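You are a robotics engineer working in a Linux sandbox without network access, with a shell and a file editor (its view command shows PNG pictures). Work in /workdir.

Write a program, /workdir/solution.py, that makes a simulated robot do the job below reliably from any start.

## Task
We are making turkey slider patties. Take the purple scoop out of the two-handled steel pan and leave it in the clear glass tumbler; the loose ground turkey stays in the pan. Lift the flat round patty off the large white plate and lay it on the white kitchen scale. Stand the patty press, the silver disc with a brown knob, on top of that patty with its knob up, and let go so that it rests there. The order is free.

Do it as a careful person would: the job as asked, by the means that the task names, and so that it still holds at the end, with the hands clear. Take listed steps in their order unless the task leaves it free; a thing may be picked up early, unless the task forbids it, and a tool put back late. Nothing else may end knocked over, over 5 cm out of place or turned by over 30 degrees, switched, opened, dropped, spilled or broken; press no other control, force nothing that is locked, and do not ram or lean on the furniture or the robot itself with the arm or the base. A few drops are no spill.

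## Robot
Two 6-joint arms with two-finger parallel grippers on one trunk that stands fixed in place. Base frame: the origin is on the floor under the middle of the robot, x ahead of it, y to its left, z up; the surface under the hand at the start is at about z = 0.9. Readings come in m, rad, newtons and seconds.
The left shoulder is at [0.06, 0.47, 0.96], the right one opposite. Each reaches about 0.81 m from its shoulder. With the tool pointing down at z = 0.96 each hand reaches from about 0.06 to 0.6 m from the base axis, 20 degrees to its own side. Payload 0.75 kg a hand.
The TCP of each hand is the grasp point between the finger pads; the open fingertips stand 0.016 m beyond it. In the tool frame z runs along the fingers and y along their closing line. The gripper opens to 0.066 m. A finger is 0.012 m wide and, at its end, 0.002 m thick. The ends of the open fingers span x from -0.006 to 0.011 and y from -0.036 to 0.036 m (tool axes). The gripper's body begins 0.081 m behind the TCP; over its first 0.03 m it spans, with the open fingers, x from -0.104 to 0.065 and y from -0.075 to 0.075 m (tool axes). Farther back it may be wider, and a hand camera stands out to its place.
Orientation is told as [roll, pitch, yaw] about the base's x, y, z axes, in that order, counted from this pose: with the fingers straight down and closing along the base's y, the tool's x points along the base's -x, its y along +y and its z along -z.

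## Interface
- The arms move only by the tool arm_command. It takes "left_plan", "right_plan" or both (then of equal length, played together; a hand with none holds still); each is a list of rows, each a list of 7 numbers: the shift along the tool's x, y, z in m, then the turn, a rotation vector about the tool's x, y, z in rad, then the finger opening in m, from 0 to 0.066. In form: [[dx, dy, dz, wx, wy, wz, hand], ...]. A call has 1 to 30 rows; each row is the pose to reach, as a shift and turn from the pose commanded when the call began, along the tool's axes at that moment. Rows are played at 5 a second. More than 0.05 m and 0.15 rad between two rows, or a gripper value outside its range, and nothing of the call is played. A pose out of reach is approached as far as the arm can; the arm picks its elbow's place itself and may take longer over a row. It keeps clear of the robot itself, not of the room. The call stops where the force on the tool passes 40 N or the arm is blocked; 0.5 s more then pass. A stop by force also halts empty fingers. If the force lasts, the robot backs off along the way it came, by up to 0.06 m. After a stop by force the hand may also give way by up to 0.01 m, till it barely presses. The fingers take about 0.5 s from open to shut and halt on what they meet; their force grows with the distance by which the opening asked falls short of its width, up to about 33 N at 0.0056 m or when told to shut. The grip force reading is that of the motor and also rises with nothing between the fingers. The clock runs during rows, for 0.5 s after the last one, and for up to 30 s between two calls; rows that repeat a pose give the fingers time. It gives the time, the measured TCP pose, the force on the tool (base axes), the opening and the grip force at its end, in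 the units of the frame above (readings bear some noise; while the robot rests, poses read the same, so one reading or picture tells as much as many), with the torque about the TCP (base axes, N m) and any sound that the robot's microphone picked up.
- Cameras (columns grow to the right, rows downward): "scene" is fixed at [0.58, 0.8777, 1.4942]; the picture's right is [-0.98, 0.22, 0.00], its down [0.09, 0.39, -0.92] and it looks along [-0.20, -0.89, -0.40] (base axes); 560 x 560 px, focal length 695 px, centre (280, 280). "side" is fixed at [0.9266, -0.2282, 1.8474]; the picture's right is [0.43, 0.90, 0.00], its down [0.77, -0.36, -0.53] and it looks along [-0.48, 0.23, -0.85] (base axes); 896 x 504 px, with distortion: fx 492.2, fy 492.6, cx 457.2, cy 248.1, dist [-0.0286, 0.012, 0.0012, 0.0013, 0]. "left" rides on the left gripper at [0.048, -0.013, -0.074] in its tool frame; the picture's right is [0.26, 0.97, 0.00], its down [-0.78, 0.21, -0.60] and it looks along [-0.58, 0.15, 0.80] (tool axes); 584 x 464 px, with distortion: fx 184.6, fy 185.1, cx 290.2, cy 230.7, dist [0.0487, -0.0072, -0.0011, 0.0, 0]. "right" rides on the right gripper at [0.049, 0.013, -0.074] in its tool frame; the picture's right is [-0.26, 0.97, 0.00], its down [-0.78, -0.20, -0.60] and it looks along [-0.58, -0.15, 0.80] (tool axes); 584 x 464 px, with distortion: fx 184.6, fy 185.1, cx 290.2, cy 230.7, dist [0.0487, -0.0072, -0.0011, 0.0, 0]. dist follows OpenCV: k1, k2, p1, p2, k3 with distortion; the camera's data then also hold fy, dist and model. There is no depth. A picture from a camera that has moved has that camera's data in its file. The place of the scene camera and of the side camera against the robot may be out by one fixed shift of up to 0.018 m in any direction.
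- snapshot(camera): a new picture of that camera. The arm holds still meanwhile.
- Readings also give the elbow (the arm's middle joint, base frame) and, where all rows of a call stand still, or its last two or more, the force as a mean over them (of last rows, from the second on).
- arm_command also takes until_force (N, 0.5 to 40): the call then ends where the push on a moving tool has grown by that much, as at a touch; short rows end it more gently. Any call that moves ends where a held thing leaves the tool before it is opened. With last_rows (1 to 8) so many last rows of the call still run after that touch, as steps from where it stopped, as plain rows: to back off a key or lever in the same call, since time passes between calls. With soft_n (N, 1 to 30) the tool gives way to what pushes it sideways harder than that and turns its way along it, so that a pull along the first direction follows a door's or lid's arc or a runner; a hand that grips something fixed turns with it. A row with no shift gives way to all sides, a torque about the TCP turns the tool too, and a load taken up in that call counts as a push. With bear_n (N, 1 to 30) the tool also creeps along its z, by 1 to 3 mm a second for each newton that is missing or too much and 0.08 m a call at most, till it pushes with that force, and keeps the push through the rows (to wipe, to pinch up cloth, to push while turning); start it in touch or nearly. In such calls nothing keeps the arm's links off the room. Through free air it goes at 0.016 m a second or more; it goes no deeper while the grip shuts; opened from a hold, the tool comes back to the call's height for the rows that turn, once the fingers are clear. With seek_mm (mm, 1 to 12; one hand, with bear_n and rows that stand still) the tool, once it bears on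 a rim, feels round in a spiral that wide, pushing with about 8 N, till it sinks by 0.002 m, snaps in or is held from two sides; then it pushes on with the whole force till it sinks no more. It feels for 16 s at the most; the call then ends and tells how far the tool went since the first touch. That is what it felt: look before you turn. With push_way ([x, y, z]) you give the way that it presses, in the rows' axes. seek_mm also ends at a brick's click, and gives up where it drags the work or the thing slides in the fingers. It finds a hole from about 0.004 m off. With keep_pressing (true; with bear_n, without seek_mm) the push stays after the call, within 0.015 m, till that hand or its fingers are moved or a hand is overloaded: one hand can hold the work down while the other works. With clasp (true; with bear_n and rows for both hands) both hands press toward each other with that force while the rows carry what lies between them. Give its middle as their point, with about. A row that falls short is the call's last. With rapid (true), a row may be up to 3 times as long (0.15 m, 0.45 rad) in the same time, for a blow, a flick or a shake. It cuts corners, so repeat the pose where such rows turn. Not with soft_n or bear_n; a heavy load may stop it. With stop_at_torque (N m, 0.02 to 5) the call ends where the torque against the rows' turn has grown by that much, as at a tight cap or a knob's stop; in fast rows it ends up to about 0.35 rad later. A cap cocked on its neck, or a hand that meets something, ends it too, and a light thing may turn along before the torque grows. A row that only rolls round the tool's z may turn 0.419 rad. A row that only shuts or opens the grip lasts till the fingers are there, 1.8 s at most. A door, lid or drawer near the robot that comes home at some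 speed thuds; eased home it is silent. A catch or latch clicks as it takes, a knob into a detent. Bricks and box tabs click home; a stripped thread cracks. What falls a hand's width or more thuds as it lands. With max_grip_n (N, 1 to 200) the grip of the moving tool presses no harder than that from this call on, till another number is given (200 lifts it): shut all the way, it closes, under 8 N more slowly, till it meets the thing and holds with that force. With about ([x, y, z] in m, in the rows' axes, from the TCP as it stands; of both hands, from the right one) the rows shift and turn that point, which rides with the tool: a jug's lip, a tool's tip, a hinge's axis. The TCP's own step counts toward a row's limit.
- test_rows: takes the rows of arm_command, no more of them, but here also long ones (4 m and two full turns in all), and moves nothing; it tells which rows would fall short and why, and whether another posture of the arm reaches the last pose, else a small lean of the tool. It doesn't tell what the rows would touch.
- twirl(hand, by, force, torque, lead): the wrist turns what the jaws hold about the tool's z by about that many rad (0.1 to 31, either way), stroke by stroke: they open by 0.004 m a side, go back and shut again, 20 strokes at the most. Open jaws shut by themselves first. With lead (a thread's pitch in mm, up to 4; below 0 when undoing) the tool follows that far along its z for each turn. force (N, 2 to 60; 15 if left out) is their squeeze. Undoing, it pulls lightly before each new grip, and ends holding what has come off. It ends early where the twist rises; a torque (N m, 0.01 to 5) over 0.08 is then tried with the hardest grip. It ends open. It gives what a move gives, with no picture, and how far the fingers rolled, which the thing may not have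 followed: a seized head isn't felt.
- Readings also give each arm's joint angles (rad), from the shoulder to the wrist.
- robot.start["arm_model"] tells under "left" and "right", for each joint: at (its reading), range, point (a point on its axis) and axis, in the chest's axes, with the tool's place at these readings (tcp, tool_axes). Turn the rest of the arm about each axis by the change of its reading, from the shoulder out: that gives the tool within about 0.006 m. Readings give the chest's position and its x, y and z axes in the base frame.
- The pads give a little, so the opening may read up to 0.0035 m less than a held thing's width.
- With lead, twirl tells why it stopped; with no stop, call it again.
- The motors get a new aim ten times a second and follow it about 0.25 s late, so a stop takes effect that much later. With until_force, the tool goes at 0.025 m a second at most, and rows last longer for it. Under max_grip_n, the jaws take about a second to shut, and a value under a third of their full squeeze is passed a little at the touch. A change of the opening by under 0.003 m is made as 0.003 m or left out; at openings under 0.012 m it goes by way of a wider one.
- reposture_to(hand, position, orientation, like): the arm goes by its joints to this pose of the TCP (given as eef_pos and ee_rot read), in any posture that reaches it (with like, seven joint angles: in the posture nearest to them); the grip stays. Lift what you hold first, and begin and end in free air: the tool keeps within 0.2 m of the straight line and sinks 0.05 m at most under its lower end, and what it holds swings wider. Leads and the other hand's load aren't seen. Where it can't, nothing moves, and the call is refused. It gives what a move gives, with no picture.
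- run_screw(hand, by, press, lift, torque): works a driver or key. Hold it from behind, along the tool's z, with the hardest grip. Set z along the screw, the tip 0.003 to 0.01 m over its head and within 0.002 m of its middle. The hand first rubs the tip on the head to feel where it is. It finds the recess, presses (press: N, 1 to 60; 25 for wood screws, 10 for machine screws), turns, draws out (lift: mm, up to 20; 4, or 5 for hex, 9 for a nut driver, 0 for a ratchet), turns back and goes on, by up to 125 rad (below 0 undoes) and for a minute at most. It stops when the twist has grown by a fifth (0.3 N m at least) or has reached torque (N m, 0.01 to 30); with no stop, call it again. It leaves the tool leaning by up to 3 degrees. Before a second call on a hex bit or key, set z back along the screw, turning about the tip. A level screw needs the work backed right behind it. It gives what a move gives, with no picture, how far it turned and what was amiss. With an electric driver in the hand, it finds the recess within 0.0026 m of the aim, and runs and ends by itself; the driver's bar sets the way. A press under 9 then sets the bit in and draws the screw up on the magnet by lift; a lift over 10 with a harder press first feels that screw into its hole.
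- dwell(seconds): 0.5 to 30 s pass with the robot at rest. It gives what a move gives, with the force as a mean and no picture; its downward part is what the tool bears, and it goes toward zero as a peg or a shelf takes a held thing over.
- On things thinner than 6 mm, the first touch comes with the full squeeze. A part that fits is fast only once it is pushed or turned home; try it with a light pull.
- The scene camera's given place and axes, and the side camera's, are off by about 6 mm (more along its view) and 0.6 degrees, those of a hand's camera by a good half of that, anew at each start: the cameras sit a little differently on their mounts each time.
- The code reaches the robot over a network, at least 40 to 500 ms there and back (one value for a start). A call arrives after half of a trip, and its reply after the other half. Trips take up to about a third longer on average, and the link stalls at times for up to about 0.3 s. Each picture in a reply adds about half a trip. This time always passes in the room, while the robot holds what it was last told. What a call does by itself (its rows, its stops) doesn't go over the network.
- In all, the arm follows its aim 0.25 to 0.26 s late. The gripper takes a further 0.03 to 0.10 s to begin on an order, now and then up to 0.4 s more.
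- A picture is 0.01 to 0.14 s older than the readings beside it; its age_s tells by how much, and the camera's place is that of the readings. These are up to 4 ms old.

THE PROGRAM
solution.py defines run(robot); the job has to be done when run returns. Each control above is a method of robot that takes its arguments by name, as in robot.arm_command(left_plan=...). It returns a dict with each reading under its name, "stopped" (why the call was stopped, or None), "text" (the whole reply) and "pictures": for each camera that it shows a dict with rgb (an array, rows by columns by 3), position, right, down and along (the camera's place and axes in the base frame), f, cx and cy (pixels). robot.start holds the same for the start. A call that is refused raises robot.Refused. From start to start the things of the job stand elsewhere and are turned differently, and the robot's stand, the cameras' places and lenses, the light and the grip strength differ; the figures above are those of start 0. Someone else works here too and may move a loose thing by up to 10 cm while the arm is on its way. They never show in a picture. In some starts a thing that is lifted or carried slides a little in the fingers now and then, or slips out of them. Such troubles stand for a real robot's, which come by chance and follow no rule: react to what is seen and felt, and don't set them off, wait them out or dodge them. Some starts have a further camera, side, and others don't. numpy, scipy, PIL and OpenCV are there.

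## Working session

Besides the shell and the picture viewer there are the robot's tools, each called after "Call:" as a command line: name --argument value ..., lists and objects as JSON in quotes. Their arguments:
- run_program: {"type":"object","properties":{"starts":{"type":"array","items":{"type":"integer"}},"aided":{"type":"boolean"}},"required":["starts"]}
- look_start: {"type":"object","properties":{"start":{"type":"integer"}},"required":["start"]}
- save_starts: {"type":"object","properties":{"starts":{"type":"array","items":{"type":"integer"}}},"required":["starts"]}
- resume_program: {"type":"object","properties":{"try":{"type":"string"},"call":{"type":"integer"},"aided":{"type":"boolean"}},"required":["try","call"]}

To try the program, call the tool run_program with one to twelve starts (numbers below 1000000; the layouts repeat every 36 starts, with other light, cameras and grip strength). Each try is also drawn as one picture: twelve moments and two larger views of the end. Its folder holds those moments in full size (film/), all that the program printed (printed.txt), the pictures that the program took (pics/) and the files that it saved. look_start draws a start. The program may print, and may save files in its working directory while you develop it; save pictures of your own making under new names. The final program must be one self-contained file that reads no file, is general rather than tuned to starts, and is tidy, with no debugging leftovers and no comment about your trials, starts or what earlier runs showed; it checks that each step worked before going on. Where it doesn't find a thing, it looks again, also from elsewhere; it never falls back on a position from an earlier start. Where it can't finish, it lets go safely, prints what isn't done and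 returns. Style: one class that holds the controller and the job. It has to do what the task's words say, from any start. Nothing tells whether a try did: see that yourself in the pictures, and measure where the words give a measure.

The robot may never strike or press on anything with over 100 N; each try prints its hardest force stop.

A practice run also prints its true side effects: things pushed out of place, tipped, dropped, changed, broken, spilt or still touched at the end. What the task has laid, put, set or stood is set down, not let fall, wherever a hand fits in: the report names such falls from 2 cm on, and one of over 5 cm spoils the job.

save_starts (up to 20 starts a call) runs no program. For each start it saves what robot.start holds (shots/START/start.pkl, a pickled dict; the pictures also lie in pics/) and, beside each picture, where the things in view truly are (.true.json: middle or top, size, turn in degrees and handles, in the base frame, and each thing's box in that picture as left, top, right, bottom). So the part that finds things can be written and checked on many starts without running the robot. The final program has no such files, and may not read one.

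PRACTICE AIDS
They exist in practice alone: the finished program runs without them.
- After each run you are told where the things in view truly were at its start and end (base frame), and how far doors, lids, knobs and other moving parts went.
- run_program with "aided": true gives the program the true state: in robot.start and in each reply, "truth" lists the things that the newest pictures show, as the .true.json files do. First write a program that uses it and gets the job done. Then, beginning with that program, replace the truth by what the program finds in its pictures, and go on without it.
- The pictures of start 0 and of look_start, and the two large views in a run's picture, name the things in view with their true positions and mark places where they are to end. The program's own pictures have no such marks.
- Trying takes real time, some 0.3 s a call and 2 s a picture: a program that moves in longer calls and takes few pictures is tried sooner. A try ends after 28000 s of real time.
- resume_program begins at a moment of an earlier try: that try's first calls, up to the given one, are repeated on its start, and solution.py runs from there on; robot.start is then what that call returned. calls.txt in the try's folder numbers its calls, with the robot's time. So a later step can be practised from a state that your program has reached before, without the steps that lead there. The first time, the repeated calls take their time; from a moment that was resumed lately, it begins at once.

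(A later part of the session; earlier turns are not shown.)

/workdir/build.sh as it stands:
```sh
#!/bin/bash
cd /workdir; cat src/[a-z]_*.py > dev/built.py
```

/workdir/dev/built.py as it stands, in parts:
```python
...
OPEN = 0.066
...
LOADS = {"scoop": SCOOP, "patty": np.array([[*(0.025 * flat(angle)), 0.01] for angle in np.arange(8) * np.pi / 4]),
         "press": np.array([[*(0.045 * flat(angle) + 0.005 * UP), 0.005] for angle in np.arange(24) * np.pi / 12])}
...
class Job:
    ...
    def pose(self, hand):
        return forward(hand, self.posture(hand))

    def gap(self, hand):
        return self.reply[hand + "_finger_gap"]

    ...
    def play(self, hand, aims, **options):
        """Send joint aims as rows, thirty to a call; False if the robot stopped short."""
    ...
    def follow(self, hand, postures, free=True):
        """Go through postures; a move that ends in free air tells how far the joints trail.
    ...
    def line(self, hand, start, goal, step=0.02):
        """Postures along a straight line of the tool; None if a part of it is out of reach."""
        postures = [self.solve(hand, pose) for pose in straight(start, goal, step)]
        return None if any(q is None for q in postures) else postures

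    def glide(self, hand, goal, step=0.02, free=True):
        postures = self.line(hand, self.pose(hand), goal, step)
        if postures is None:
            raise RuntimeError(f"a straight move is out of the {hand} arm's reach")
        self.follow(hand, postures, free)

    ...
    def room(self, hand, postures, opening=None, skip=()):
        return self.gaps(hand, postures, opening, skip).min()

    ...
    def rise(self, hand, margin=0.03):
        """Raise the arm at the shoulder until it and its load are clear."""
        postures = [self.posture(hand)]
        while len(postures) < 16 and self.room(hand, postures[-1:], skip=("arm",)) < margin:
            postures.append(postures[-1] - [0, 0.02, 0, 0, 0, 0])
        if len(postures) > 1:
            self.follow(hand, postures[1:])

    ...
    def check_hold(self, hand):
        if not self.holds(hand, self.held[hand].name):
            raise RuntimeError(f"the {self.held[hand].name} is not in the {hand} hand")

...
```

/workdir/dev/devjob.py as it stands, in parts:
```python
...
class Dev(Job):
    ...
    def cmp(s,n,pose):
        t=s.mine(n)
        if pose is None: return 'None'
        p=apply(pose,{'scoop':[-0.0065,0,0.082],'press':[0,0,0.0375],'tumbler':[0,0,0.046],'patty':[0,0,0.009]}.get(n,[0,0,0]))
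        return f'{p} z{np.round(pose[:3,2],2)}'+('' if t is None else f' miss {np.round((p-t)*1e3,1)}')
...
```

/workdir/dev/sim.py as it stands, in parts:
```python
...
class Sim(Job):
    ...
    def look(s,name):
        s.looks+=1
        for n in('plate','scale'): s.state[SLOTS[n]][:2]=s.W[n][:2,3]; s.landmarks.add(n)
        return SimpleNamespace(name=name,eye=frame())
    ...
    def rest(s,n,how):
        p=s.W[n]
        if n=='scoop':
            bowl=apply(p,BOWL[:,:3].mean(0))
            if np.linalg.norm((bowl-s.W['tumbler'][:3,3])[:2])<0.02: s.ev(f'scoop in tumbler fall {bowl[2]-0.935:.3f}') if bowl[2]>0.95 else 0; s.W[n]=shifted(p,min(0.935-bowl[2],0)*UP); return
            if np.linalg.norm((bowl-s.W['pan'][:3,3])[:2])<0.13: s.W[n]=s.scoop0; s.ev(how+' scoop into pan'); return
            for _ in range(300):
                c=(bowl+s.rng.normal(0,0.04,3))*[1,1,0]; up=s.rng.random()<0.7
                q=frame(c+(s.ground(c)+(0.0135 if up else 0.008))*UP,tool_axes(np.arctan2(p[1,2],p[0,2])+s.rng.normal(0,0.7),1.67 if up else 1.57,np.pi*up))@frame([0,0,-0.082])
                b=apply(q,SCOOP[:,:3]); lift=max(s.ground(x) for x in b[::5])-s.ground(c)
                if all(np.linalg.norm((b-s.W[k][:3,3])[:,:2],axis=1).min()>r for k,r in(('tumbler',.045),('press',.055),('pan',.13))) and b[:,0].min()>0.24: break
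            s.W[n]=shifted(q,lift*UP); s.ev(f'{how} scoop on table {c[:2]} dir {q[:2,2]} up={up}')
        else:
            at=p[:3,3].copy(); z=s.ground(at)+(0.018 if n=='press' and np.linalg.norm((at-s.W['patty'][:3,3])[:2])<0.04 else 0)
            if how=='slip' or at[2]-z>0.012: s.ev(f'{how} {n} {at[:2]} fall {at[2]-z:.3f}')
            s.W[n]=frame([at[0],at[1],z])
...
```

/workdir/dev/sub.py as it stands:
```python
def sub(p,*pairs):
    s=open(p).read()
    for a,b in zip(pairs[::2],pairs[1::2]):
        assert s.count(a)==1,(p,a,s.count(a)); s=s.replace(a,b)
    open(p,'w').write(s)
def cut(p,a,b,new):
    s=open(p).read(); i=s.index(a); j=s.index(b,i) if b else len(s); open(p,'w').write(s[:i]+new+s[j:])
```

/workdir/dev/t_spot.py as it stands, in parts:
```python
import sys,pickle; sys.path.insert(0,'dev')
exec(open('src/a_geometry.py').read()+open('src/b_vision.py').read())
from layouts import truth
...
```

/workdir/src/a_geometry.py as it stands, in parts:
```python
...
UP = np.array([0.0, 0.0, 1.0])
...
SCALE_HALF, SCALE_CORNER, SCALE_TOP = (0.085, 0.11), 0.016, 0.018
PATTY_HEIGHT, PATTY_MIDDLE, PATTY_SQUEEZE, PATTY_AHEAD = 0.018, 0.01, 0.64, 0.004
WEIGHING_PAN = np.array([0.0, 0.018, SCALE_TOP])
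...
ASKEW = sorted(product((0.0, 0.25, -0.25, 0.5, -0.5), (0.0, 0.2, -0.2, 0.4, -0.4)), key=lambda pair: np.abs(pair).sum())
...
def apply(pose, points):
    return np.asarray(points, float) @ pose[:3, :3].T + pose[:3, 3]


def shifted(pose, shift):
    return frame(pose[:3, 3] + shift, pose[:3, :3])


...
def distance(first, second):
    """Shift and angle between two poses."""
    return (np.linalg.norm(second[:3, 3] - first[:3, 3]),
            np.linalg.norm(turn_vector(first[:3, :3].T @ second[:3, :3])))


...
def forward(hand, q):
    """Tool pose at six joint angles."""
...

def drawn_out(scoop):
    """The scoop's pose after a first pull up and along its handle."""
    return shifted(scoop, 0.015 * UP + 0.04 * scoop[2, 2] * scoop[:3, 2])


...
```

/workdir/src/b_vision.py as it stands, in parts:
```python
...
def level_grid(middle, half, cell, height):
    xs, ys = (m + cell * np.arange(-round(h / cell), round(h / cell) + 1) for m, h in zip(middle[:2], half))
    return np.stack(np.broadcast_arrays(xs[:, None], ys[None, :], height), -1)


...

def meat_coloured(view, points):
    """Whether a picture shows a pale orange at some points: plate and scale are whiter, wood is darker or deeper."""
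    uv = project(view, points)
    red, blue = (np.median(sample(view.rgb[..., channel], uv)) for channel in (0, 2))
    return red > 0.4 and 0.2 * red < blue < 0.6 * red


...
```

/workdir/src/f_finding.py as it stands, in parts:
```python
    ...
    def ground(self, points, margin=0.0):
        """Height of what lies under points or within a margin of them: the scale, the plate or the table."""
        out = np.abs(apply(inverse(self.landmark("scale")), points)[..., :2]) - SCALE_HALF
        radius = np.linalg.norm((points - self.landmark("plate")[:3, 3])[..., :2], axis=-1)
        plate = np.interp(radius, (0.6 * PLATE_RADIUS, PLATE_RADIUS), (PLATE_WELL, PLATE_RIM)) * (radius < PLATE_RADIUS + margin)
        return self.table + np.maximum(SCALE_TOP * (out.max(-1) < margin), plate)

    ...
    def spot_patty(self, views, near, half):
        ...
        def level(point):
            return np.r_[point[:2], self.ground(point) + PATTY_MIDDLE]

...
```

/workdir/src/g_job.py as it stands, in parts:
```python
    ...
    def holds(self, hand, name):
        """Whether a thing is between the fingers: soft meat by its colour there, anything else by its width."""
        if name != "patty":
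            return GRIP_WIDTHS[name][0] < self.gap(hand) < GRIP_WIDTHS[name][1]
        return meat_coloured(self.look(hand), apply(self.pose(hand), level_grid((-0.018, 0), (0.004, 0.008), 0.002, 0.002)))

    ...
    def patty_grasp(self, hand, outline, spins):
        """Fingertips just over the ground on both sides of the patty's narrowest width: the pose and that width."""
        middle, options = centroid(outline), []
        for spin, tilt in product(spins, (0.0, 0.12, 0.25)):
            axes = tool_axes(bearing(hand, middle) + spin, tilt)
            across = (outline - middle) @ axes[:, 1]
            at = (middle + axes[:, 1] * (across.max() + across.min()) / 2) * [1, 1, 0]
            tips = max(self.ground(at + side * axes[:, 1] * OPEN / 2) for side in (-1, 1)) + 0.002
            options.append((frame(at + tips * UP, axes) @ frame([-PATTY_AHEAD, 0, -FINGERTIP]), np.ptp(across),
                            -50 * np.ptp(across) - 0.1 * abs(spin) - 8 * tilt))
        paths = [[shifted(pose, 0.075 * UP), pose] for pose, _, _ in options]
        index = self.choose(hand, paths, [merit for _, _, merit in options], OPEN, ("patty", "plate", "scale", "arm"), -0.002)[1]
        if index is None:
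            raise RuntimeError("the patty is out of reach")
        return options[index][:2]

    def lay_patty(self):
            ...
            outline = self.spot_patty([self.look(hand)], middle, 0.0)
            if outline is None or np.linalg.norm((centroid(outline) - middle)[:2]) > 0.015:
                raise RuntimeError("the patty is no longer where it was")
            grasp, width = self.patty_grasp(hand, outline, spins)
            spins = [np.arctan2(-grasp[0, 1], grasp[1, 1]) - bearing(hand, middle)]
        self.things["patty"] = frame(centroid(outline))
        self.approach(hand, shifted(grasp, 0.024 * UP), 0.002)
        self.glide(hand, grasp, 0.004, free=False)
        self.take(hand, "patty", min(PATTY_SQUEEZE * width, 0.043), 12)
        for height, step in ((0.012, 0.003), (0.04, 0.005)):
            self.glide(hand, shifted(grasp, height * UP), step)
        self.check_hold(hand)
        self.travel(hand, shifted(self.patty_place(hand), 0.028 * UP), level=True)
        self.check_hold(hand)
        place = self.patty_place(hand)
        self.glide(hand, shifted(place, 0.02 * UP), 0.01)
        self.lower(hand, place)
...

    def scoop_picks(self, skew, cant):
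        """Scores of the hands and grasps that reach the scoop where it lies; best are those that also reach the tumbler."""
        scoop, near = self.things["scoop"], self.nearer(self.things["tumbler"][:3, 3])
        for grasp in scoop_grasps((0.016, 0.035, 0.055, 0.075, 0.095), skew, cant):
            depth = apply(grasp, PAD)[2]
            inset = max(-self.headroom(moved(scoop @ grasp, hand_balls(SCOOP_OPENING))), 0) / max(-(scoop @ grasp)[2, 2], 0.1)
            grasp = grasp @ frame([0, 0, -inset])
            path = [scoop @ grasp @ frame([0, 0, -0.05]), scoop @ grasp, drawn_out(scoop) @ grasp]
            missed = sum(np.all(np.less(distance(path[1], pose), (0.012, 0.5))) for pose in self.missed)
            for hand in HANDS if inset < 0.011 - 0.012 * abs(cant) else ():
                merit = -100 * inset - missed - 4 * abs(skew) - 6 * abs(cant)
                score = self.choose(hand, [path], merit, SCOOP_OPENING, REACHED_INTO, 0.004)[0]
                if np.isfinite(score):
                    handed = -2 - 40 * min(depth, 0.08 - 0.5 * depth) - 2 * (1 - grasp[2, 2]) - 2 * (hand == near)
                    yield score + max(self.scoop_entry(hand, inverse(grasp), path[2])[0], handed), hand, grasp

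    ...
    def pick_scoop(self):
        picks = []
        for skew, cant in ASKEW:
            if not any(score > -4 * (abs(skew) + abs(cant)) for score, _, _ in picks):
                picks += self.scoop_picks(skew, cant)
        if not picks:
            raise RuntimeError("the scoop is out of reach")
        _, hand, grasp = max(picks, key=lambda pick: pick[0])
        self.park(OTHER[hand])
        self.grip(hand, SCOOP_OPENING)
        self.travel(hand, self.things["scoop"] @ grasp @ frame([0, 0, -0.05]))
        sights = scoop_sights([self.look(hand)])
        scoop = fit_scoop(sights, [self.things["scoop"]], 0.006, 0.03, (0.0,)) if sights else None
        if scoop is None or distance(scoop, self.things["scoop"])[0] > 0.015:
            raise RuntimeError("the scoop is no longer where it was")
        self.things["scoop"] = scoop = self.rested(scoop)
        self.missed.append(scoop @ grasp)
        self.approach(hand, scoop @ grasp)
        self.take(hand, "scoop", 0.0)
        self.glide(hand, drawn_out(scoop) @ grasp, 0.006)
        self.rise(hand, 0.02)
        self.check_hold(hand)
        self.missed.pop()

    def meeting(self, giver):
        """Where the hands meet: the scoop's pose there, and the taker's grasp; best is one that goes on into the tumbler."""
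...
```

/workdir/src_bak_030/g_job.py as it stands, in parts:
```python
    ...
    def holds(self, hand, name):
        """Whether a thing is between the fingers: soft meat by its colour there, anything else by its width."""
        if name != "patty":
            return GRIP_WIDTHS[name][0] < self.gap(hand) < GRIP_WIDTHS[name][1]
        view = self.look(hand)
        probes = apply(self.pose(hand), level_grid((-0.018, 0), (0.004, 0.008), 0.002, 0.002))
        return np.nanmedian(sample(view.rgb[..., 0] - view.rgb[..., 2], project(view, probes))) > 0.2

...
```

```bash
cd /workdir; cat > /tmp/e.py <<'E'
import sys; sys.path.insert(0,'dev')
from sub import *
sub('src/a_geometry.py',
'PATTY_HEIGHT, PATTY_MIDDLE, PATTY_SQUEEZE, PATTY_AHEAD = 0.018, 0.01, 0.64, 0.004',
'PATTY_HEIGHT, PATTY_MIDDLE = 0.018, 0.01\n# The patty is pinched this far beyond its middle, to this share of its width and to this opening at the most.\nPATTY_AHEAD, PATTY_SQUEEZE, PATTY_OPENING = 0.003, 0.68, 0.04',
'''def drawn_out(scoop):
    """The scoop's pose after a first pull up and along its handle."""
    return shifted(scoop, 0.015 * UP + 0.04 * scoop[2, 2] * scoop[:3, 2])''',
'''def drawn_out(scoop, up=0.015, along=0.04):
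    """The scoop's pose after a pull upward and, as far as it stands, along its handle."""
    return shifted(scoop, up * UP + along * scoop[2, 2] * scoop[:3, 2])''')
sub('src/b_vision.py',
'def meat_coloured(view, points):','def meat_coloured(view, points, palest=0.6, deepest=0.2):',
'return red > 0.4 and 0.2 * red < blue < 0.6 * red','return red > 0.4 and deepest * red < blue < palest * red')
sub('src/b_vision.py','def meat_coloured(view, points, palest=0.6, deepest=0.2):','def meat_coloured(view, points, deepest=0.2):','< palest * red','< 0.6 * red')
sub('src/g_job.py',
'        return meat_coloured(self.look(hand), apply(self.pose(hand), level_grid((-0.018, 0), (0.004, 0.008), 0.002, 0.002)))',
'        view = self.look(hand)\n        return meat_coloured(view, apply(self.pose(hand), level_grid((-0.018, 0), (0.004, 0.008), 0.002, 0.002)), 0.1)',
'min(PATTY_SQUEEZE * width, 0.043)','min(PATTY_SQUEEZE * width, PATTY_OPENING)',
'def scoop_picks(self, skew, cant):','def scoop_picks(self, skew, cant, least):',
'REACHED_INTO, 0.004)[0]','REACHED_INTO, least)[0]',
'''        for skew, cant in ASKEW:
            if not any(score > -4 * (abs(skew) + abs(cant)) for score, _, _ in picks):
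                picks += self.scoop_picks(skew, cant)
        if not picks:
''','''        for least in (0.004, -0.004):
            for skew, cant in ASKEW:
                if not any(score > -4 * (abs(skew) + abs(cant)) for score, _, _ in picks):
                    picks += self.scoop_picks(skew, cant, least)
            if picks:
                break
        else:
''',
'''        self.glide(hand, drawn_out(scoop) @ grasp, 0.006)
        self.rise(hand, 0.02)
''','''        self.glide(hand, drawn_out(scoop) @ grasp, 0.006)
        onward = self.line(hand, self.pose(hand), drawn_out(scoop, 0.06, 0.11) @ grasp, 0.01)
        if onward and self.room(hand, onward[len(onward) // 2:], skip=("hollow", "arm")) > 0.002:
            self.follow(hand, onward)
        self.rise(hand, 0.02)
''')
E
python3 /tmp/e.py; ./build.sh; export OMP_NUM_THREADS=1 OPENBLAS_NUM_THREADS=1; time python3 dev/sim.py 2>&1 | cut -c1-170
```

```text
 0 ok  Done. el0.96 high [0.05, 0.07, 0.18] {tumbler@move_scoop: 5} 3s
 1 ok  Done. el0.96 high [0.05, 0.07, 0.18] {} 3s
 2 ok  Done. el0.80 high [0.05, 0.07, 0.18] {} 4s
 3 ok  Done. el0.99 high [0.05, 0.07, 0.18] {tumbler@move_scoop: 5} 3s
 4 ok  Done. el0.94 high [0.05, 0.07, 0.19] {tumbler@move_scoop: 7} 3s
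 5 ok  Done. el0.83 high [0.05, 0.07, 0.16] {} 3s
 6 ok  Done. el0.67 high [0.05, 0.07, 0.16] {tumbler@move_scoop: 5} 5s
 7 ok  Done. el1.04 high [0.05, 0.07, 0.18] {tumbler@move_scoop: 7} 3s
 8 ok  Done. el0.71 high [0.05, 0.07, 0.19] {pan@pick_scoop: 4, tumbler@move_scoop: 6} 25s HO
 9 ok  Done. el0.91 high [0.05, 0.07, 0.18] {} 3s
10 ok  Done. el0.90 high [0.05, 0.07, 0.16] {tumbler@move_scoop: 7} 3s
11 ok  Done. el1.03 high [0.05, 0.07, 0.18] {pan@pick_scoop: 8} 3s
12 ok  Done. el0.92 high [0.05, 0.07, 0.18] {tumbler@move_scoop: 4} 3s
13 ok  Done. el0.88 high [0.05, 0.07, 0.16] {tumbler@move_scoop: 8} 3s
14 ok  Done. el0.65 high [0.05, 0.07, 0.19] {pan@pick_scoop: 8, tumbler@move_scoop: 4} 26s HO
15 ok  Done. el0.84 high [0.05, 0.07, 0.17] {pan@pick_scoop: 0, pan@recover: -15, tumbler@move_scoop: 5} 4s
      move_scoop: a straight move is out of the left arm's reach
16 ok  Done. el0.77 high [0.05, 0.07, 0.19] {} 3s
17 ok  Done. el0.88 high [0.05, 0.07, 0.18] {pan@pick_scoop: 7} 3s
18 ok  Done. el0.88 high [0.05, 0.07, 0.18] {} 3s
19 ok  Done. el0.76 high [0.05, 0.07, 0.17] {pan@pick_scoop: 2, tumbler@move_scoop: 4} 4s
20 ok  Done. el0.71 high [0.05, 0.07, 0.16] {} 3s
21 ok  Done. el0.90 high [0.05, 0.07, 0.16] {tumbler@move_scoop: 7} 3s
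22 ok  Done. el1.11 high [0.05, 0.07, 0.18] {tumbler@move_scoop: 7} 3s
23 ok  Done. el1.05 high [0.05, 0.07, 0.19] {tumbler@move_scoop: 7} 3s
24 ok  Done. el0.95 high [0.05, 0.07, 0.18] {tumbler@move_scoop: 5} 3s
25 ok  Done. el0.90 high [0.05, 0.07, 0.17] {tumbler@move_scoop: 7} 3s
26 ok  Done. el0.71 high [0.05, 0.07, 0.18] {tumbler@move_scoop: 7} 3s
27 ok  Done. el0.85 high [0.05, 0.13, 0.18] {} 4s
28 ok  Done. el0.70 high [0.05, 0.07, 0.16] {tumbler@move_scoop: 3} 3s
29 ok  Done. el0.66 high [0.05, 0.07, 0.16] {pan@pick_scoop: 2, tumbler@move_scoop: 5} 4s
30 ok  Done. el0.73 high [0.05, 0.07, 0.18] {tumbler@move_scoop: 4} 3s
31 ok  Done. el0.94 high [0.05, 0.07, 0.18] {tumbler@move_scoop: 8} 3s
32 ok  Done. el0.93 high [0.05, 0.07, 0.18] {scale@stand_press: 7, tumbler@move_scoop: 7} 3s
33 ok  Done. el0.75 high [0.05, 0.07, 0.16] {tumbler@move_scoop: 3} 3s
34 ok  Done. el0.91 high [0.05, 0.07, 0.18] {} 3s
35 ok  Done. el0.84 high [0.05, 0.07, 0.19] {pan@pick_scoop: 8, tumbler@move_scoop: 5} 4s
real	1m24.844s
user	2m43.764s
sys	0m0.263s
```

```bash
cd /workdir; sed -i 's/0.002, 0.002)), 0.1)/0.002, 0.002)), 0.13)/' src/g_job.py; ./build.sh; export OMP_NUM_THREADS=1 OPENBLAS_NUM_THREADS=1; f(){ echo "## $*"; python3 dev/sim.py "$@" 2>&1 | awk '/^ ?[0-9]+ (ok|FAIL)/{if(b&&bad)print b; b=$0; bad=($2=="FAIL"||$0~/Not done|: -[0-9]/); n++; next}{b=b"\n"$0} END{if(bad)print b; print n" run"}' | sed -e 's/high \[[^]]*\] //' -e 's/tumbler@move_scoop: [0-9]//' | uniq | cut -c1-200; }; f -d press; f -d patty; f -s press; f -s patty
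```

```text
## -d press
14 ok  Done. el0.69 {pan@recover: -15, } 6s
      moved press to [0.325 0.155]
      stand_press: the press is no longer where it was
      move_scoop: a straight move is out of the left arm's reach
19 ok  Done. el0.84 {pan@pick_scoop: -1, pan@recover: -15, } 5s
      moved press to [0.334 0.217]
      stand_press: the press is no longer where it was
      move_scoop: a straight move is out of the left arm's reach
36 run
## -d patty
14 ok  Done. el0.69 {pan@recover: -15, } 5s
      moved patty to [ 0.381 -0.244]
      lay_patty: the patty is no longer where it was
      move_scoop: a straight move is out of the left arm's reach
36 run
## -s press
 4 ok  Done. el0.94 {press@recover: -6, } 3s
      slip press [ 0.367 -0.093] fall 0.025
      stand_press: the press is not in the right hand
 5 ok  Done. el0.75 {press@recover: -7, } 3s
      slip press [0.365 0.025] fall 0.025
      stand_press: the press is not in the left hand
 6 ok  Done. el0.67 {scale@stand_press: -17, pan@recover: -15, } 7s
      slip press [0.337 0.117] fall 0.061
      stand_press: the press is not in the left hand
      move_scoop: a straight move is out of the left arm's reach
 7 ok  Done. el0.83 {scale@stand_press: -17, } 4s
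      slip press [0.363 0.017] fall 0.061
      stand_press: the press is not in the left hand
 9 ok  Done. el0.91 {press@recover: -6} 3s
      slip press [ 0.364 -0.095] fall 0.025
      stand_press: the press is not in the right hand
12 ok  Done. el0.82 {scale@stand_press: -7, } 4s
      slip press [0.323 0.031] fall 0.050
      stand_press: the press is not in the right hand
14 ok  Done. el0.77 {press@recover: -7, pan@pick_scoop: 2, } 4s
      slip press [0.364 0.008] fall 0.025
      stand_press: the press is not in the left hand
16 ok  Done. el0.74 {scale@stand_press: -16, } 5s
      slip press [0.335 0.097] fall 0.061
      stand_press: the press is not in the left hand
17 ok  Done. el0.92 {press@recover: -7, } 3s
      slip press [ 0.362 -0.023] fall 0.025
      stand_press: the press is not in the left hand
18 ok  Done. el0.84 {scale@stand_press: -17, } 4s
      slip press [ 0.348 -0.015] fall 0.060
      stand_press: the press is not in the right hand
20 ok  Done. el0.75 {scale@stand_press: -4, plate@pick_scoop: -1} 4s
      slip press [0.326 0.035] fall 0.052
      stand_press: the press is not in the right hand
30 ok  Done. el0.75 {scale@stand_press: -8, } 3s
      slip press [0.321 0.18 ] fall 0.050
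      stand_press: the press is not in the left hand
31 ok  Done. el0.94 {press@recover: -20, } 3s
      slip press [ 0.372 -0.112] fall 0.012
      stand_press: the press is not in the right hand
32 ok  Done. el0.91 {scale@stand_press: -17, } 3s
      slip press [ 0.403 -0.049] fall 0.049
      stand_press: the press is not in the right hand
33 ok  Done. el0.80 {scale@stand_press: -17, } 3s
      slip press [0.328 0.09 ] fall 0.061
      stand_press: the press is not in the left hand
36 run
## -s patty
 0 FAIL Not done: the patty is not on the scale; the press is not on the patty el0.94 {table@recover: -2, patty@recover: -6, plate@recover: -3, scale@recover: -2, } 8s
      slip patty [ 0.362 -0.26 ] fall 0.047
      lay_patty: the patty is not in the right hand
      empty grip
      lay_patty: the patty is not in the right hand
      empty grip
      lay_patty: the patty is not in the right hand
      empty grip
      lay_patty: the patty is not in the right hand
      empty grip
      lay_patty: the patty is not in the right hand
      empty grip
      lay_patty: the patty is not in the right hand
      stand_press: the patty is not on the scale
      empty grip
      lay_patty: the patty is not in the right hand
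      empty grip
      lay_patty: the patty is not in the right hand
      empty grip
      lay_patty: the patty is not in the right hand
      empty grip
      lay_patty: the patty is not in the right hand
      empty grip
      lay_patty: the patty is not in the right hand
      empty grip
      lay_patty: the patty is not in the right hand
      stand_press: the patty is not on the scale
      empty grip
      lay_patty: the patty is not in the right hand
      empty grip
      lay_patty: the patty is not in the right hand
      empty grip
      lay_patty: the patty is not in the right hand
      empty grip
      lay_patty: the patty is not in the right hand
      empty grip
      lay_patty: the patty is not in the right hand
      empty grip
      lay_patty: the patty is not in the right hand
      stand_press: the patty is not on the scale
 6 ok  Done. el0.67 {pan@recover: -15, } 6s
      slip patty [ 0.372 -0.189] fall 0.028
      lay_patty: the patty is not in the right hand
      release patty [ 0.372 -0.011] fall 0.013
      move_scoop: a straight move is out of the left arm's reach
 7 FAIL Not done: the patty is not on the scale; the press is not on the patty el0.81 {table@recover: -2, patty@recover: -6, plate@recover: -3, scale@recover: -2, } 8s
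      slip patty [ 0.362 -0.259] fall 0.047
      lay_patty: the patty is not in the right hand
      empty grip
      lay_patty: the patty is not in the right hand
      empty grip
      lay_patty: the patty is not in the right hand
      empty grip
      lay_patty: the patty is not in the right hand
      empty grip
      lay_patty: the patty is not in the right hand
      empty grip
      lay_patty: the patty is not in the right hand
      stand_press: the patty is not on the scale
      empty grip
      lay_patty: the patty is not in the right hand
      empty grip
      lay_patty: the patty is not in the right hand
      empty grip
      lay_patty: the patty is not in the right hand
      empty grip
      lay_patty: the patty is not in the right hand
      empty grip
      lay_patty: the patty is not in the right hand
      empty grip
      lay_patty: the patty is not in the right hand
      stand_press: the patty is not on the scale
      empty grip
      lay_patty: the patty is not in the right hand
      empty grip
      lay_patty: the patty is not in the right hand
      empty grip
      lay_patty: the patty is not in the right hand
      empty grip
      lay_patty: the patty is not in the right hand
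      empty grip
      lay_patty: the patty is not in the right hand
      empty grip
      lay_patty: the patty is not in the right hand
      stand_press: the patty is not on the scale
15 FAIL Not done: the patty is not on the scale; the press is not on the patty el0.80 {table@recover: 3, patty@recover: -4, plate@recover: 3, scale@recover: 0, } 29s HO
      slip patty [ 0.36  -0.152] fall 0.048
      lay_patty: the patty is not in the right hand
      empty grip
      lay_patty: the patty is not in the right hand
      empty grip
      lay_patty: the patty is not in the right hand
      empty grip
      lay_patty: the patty is not in the right hand
      empty grip
      lay_patty: the patty is not in the right hand
      empty grip
      lay_patty: the patty is not in the right hand
      stand_press: the patty is not on the scale
      empty grip
      lay_patty: the patty is not in the right hand
      empty grip
      lay_patty: the patty is not in the right hand
      empty grip
      lay_patty: the patty is not in the right hand
      empty grip
      lay_patty: the patty is not in the right hand
      empty grip
      lay_patty: the patty is not in the right hand
      empty grip
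      lay_patty: the patty is not in the right hand
      stand_press: the patty is not on the scale
      empty grip
      lay_patty: the patty is not in the right hand
      empty grip
      lay_patty: the patty is not in the right hand
      empty grip
      lay_patty: the patty is not in the right hand
      empty grip
      lay_patty: the patty is not in the right hand
      empty grip
      lay_patty: the patty is not in the right hand
      empty grip
      lay_patty: the patty is not in the right hand
      stand_press: the patty is not on the scale
16 FAIL Not done: the patty is not on the scale; the press is not on the patty el0.80 {table@recover: -2, patty@recover: -10, plate@recover: -6, scale@recover: -5} 8s
      slip patty [ 0.366 -0.17 ] fall 0.048
      lay_patty: the patty is not in the right hand
      empty grip
      lay_patty: the patty is not in the right hand
      empty grip
      lay_patty: the patty is not in the right hand
      empty grip
      lay_patty: the patty is not in the right hand
      empty grip
      lay_patty: the patty is not in the right hand
      empty grip
      lay_patty: the patty is not in the right hand
      stand_press: the patty is not on the scale
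      empty grip
      lay_patty: the patty is not in the right hand
      empty grip
      lay_patty: the patty is not in the right hand
      empty grip
      lay_patty: the patty is not in the right hand
      empty grip
      lay_patty: the patty is not in the right hand
      empty grip
      lay_patty: the patty is not in the right hand
      empty grip
      lay_patty: the patty is not in the right hand
      stand_press: the patty is not on the scale
      empty grip
      lay_patty: the patty is not in the right hand
      empty grip
      lay_patty: the patty is not in the right hand
      empty grip
      lay_patty: the patty is not in the right hand
      empty grip
      lay_patty: the patty is not in the right hand
      empty grip
      lay_patty: the patty is not in the right hand
      empty grip
      lay_patty: the patty is not in the right hand
      stand_press: the patty is not on the scale
20 ok  Done. el0.82 {plate@pick_scoop: -1} 4s
      slip patty [ 0.396 -0.337] fall 0.040
      lay_patty: the patty is not in the right hand
23 FAIL Not done: the patty is not on the scale; the press is not on the patty el1.02 {table@recover: 3, patty@recover: -4, plate@recover: 3, scale@recover: 0} 8s
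      slip patty [ 0.41  -0.302] fall 0.047
      lay_patty: the patty is not in the right hand
      empty grip
      lay_patty: the patty is not in the right hand
      empty grip
      lay_patty: the patty is not in the right hand
      empty grip
      lay_patty: the patty is not in the right hand
      empty grip
      lay_patty: the patty is not in the right hand
      empty grip
      lay_patty: the patty is not in the right hand
      stand_press: the patty is not on the scale
      empty grip
      lay_patty: the patty is not in the right hand
      empty grip
      lay_patty: the patty is not in the right hand
      empty grip
      lay_patty: the patty is not in the right hand
      empty grip
      lay_patty: the patty is not in the right hand
      empty grip
      lay_patty: the patty is not in the right hand
      empty grip
      lay_patty: the patty is not in the right hand
      stand_press: the patty is not on the scale
      empty grip
      lay_patty: the patty is not in the right hand
      empty grip
      lay_patty: the patty is not in the right hand
      empty grip
      lay_patty: the patty is not in the right hand
      empty grip
      lay_patty: the patty is not in the right hand
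      empty grip
      lay_patty: the patty is not in the right hand
      empty grip
      lay_patty: the patty is not in the right hand
      stand_press: the patty is not on the scale
27 FAIL Not done: the patty is not on the scale; the press is not on the patty el0.86 {table@recover: 1, patty@recover: -6, plate@recover: 7, scale@recover: -2, pan@pick_scoop: 7, } 6s
      slip patty [ 0.407 -0.292] fall 0.047
      lay_patty: the patty is not in the right hand
      lay_patty: the patty is out of reach
      stand_press: the patty is not on the scale
      lay_patty: the patty is out of reach
      stand_press: the patty is not on the scale
      lay_patty: the patty is out of reach
      empty grip
      lay_patty: the patty is not in the right hand
      lay_patty: the patty is out of reach
      stand_press: the patty is not on the scale
36 run
```

```bash
cd /workdir; cat > /tmp/e.py <<'E'
import sys; sys.path.insert(0,'dev')
from sub import *
sub('src/f_finding.py','return np.r_[point[:2], self.ground(point) + PATTY_MIDDLE]','return np.r_[point[:2], self.ground(point + LOADS["patty"][:, :3]).mean() + PATTY_MIDDLE]')
sub('src/g_job.py',
'tips = max(self.ground(at + side * axes[:, 1] * OPEN / 2) for side in (-1, 1)) + 0.002',
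'tips = self.ground(at + np.outer(np.linspace(-OPEN / 2, OPEN / 2, 12), axes[:, 1]), 0.007).max() + 0.002',
'-50 * np.ptp(across) - 0.1 * abs(spin) - 8 * tilt))','-50 * np.ptp(across) - 60 * (tips - self.table) - 0.1 * abs(spin) - 8 * tilt))')
sub('dev/sim.py',"z=s.ground(at)+(0.018","z=(s.ground(at+LOADS['patty'][:,:3]).mean() if n=='patty' else s.ground(at))+(0.018")
E
python3 /tmp/e.py; ./build.sh
cat > dev/simf.sh <<'E'
#!/bin/bash
export OMP_NUM_THREADS=1 OPENBLAS_NUM_THREADS=1; cd /workdir; echo "## $*"
python3 dev/sim.py "$@" 2>&1 | awk '/^ ?[0-9]+ (ok|FAIL)/{if(b&&bad)print b; b=$0; k=0; bad=($2=="FAIL"||$0~/Not done/); n++; next}{if(k++<4)b=b"\n"$0} END{if(bad)print b; print n" run"}' | sed -e 's/high \[[^]]*\] //' -e 's/tumbler@move_scoop: [0-9]//' | uniq | cut -c1-200
E
chmod +x dev/simf.sh; dev/simf.sh -s patty
```

```text
## -s patty
 1 FAIL Not done: the patty is not on the scale; the press is not on the patty el0.79 {patty@recover: -13, plate@recover: 1, } 8s
      slip patty [ 0.372 -0.239] fall 0.037
      lay_patty: the patty is not in the right hand
      empty grip
      lay_patty: the patty is not in the right hand
 6 FAIL Not done: the patty is not on the scale; the press is not on the patty el0.72 {pan@recover: -15, patty@recover: -13, plate@recover: 1, } 10s
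      slip patty [ 0.372 -0.189] fall 0.037
      lay_patty: the patty is not in the right hand
      empty grip
      lay_patty: the patty is not in the right hand
26 FAIL Not done: the patty is not on the scale; the press is not on the patty el0.76 {patty@recover: -12, plate@recover: 1, pan@pick_scoop: 7} 8s
      slip patty [ 0.373 -0.193] fall 0.038
      lay_patty: the patty is not in the right hand
      empty grip
      lay_patty: the patty is not in the right hand
27 FAIL Not done: the patty is not on the scale; the press is not on the patty el0.86 {table@recover: 1, patty@recover: -13, plate@recover: 7, scale@recover: -2, } 8s
      slip patty [ 0.407 -0.292] fall 0.040
      lay_patty: the patty is not in the right hand
      empty grip
      lay_patty: the patty is not in the right hand
36 run
```

```bash
cd /workdir; cat > dev/sol_drop.py <<'E'
import sys,os; sys.path.insert(0,'/workdir/dev')
from devjob import *
class Drop(Dev):
    def follow(s,h,postures,free=True):
        n=s.held[h].name if h in s.held else None
        if s.left.get(n) is not None:
            at=s.pose(h)
            for i,q in enumerate(postures):
                p=forward(h,q); s.left[n]-=distance(at,p)[0]; at=p
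                if s.left[n]<0:
                    s.left[n]=None; super().follow(h,postures[:i+1]); print('   DROP',n,s.cmp(n,s.pose(h)@s.held[h].pose))
                    keep=s.opening[h]; s.opening[h]=min(s.gap(h)+0.014,OPEN); s.play(h,[s.aim[h]]*4); s.opening[h]=keep; s.play(h,[s.aim[h]]*3); s.check_hold(h)
        super().follow(h,postures,free)
@guarded
def run(robot):
    n=int(os.getcwd().split('start')[-1]); built.TRIES=4
    j=Drop(robot); j.left=dict(patty=0.12+0.012*(n%12),press=0.07+0.02*((5*n)%12),scoop=0.06+0.012*((7*n)%12)); print('VARIANT',j.left); j.run()
E
cp dev/sol_drop.py solution.py
```

```text
(no output)
```

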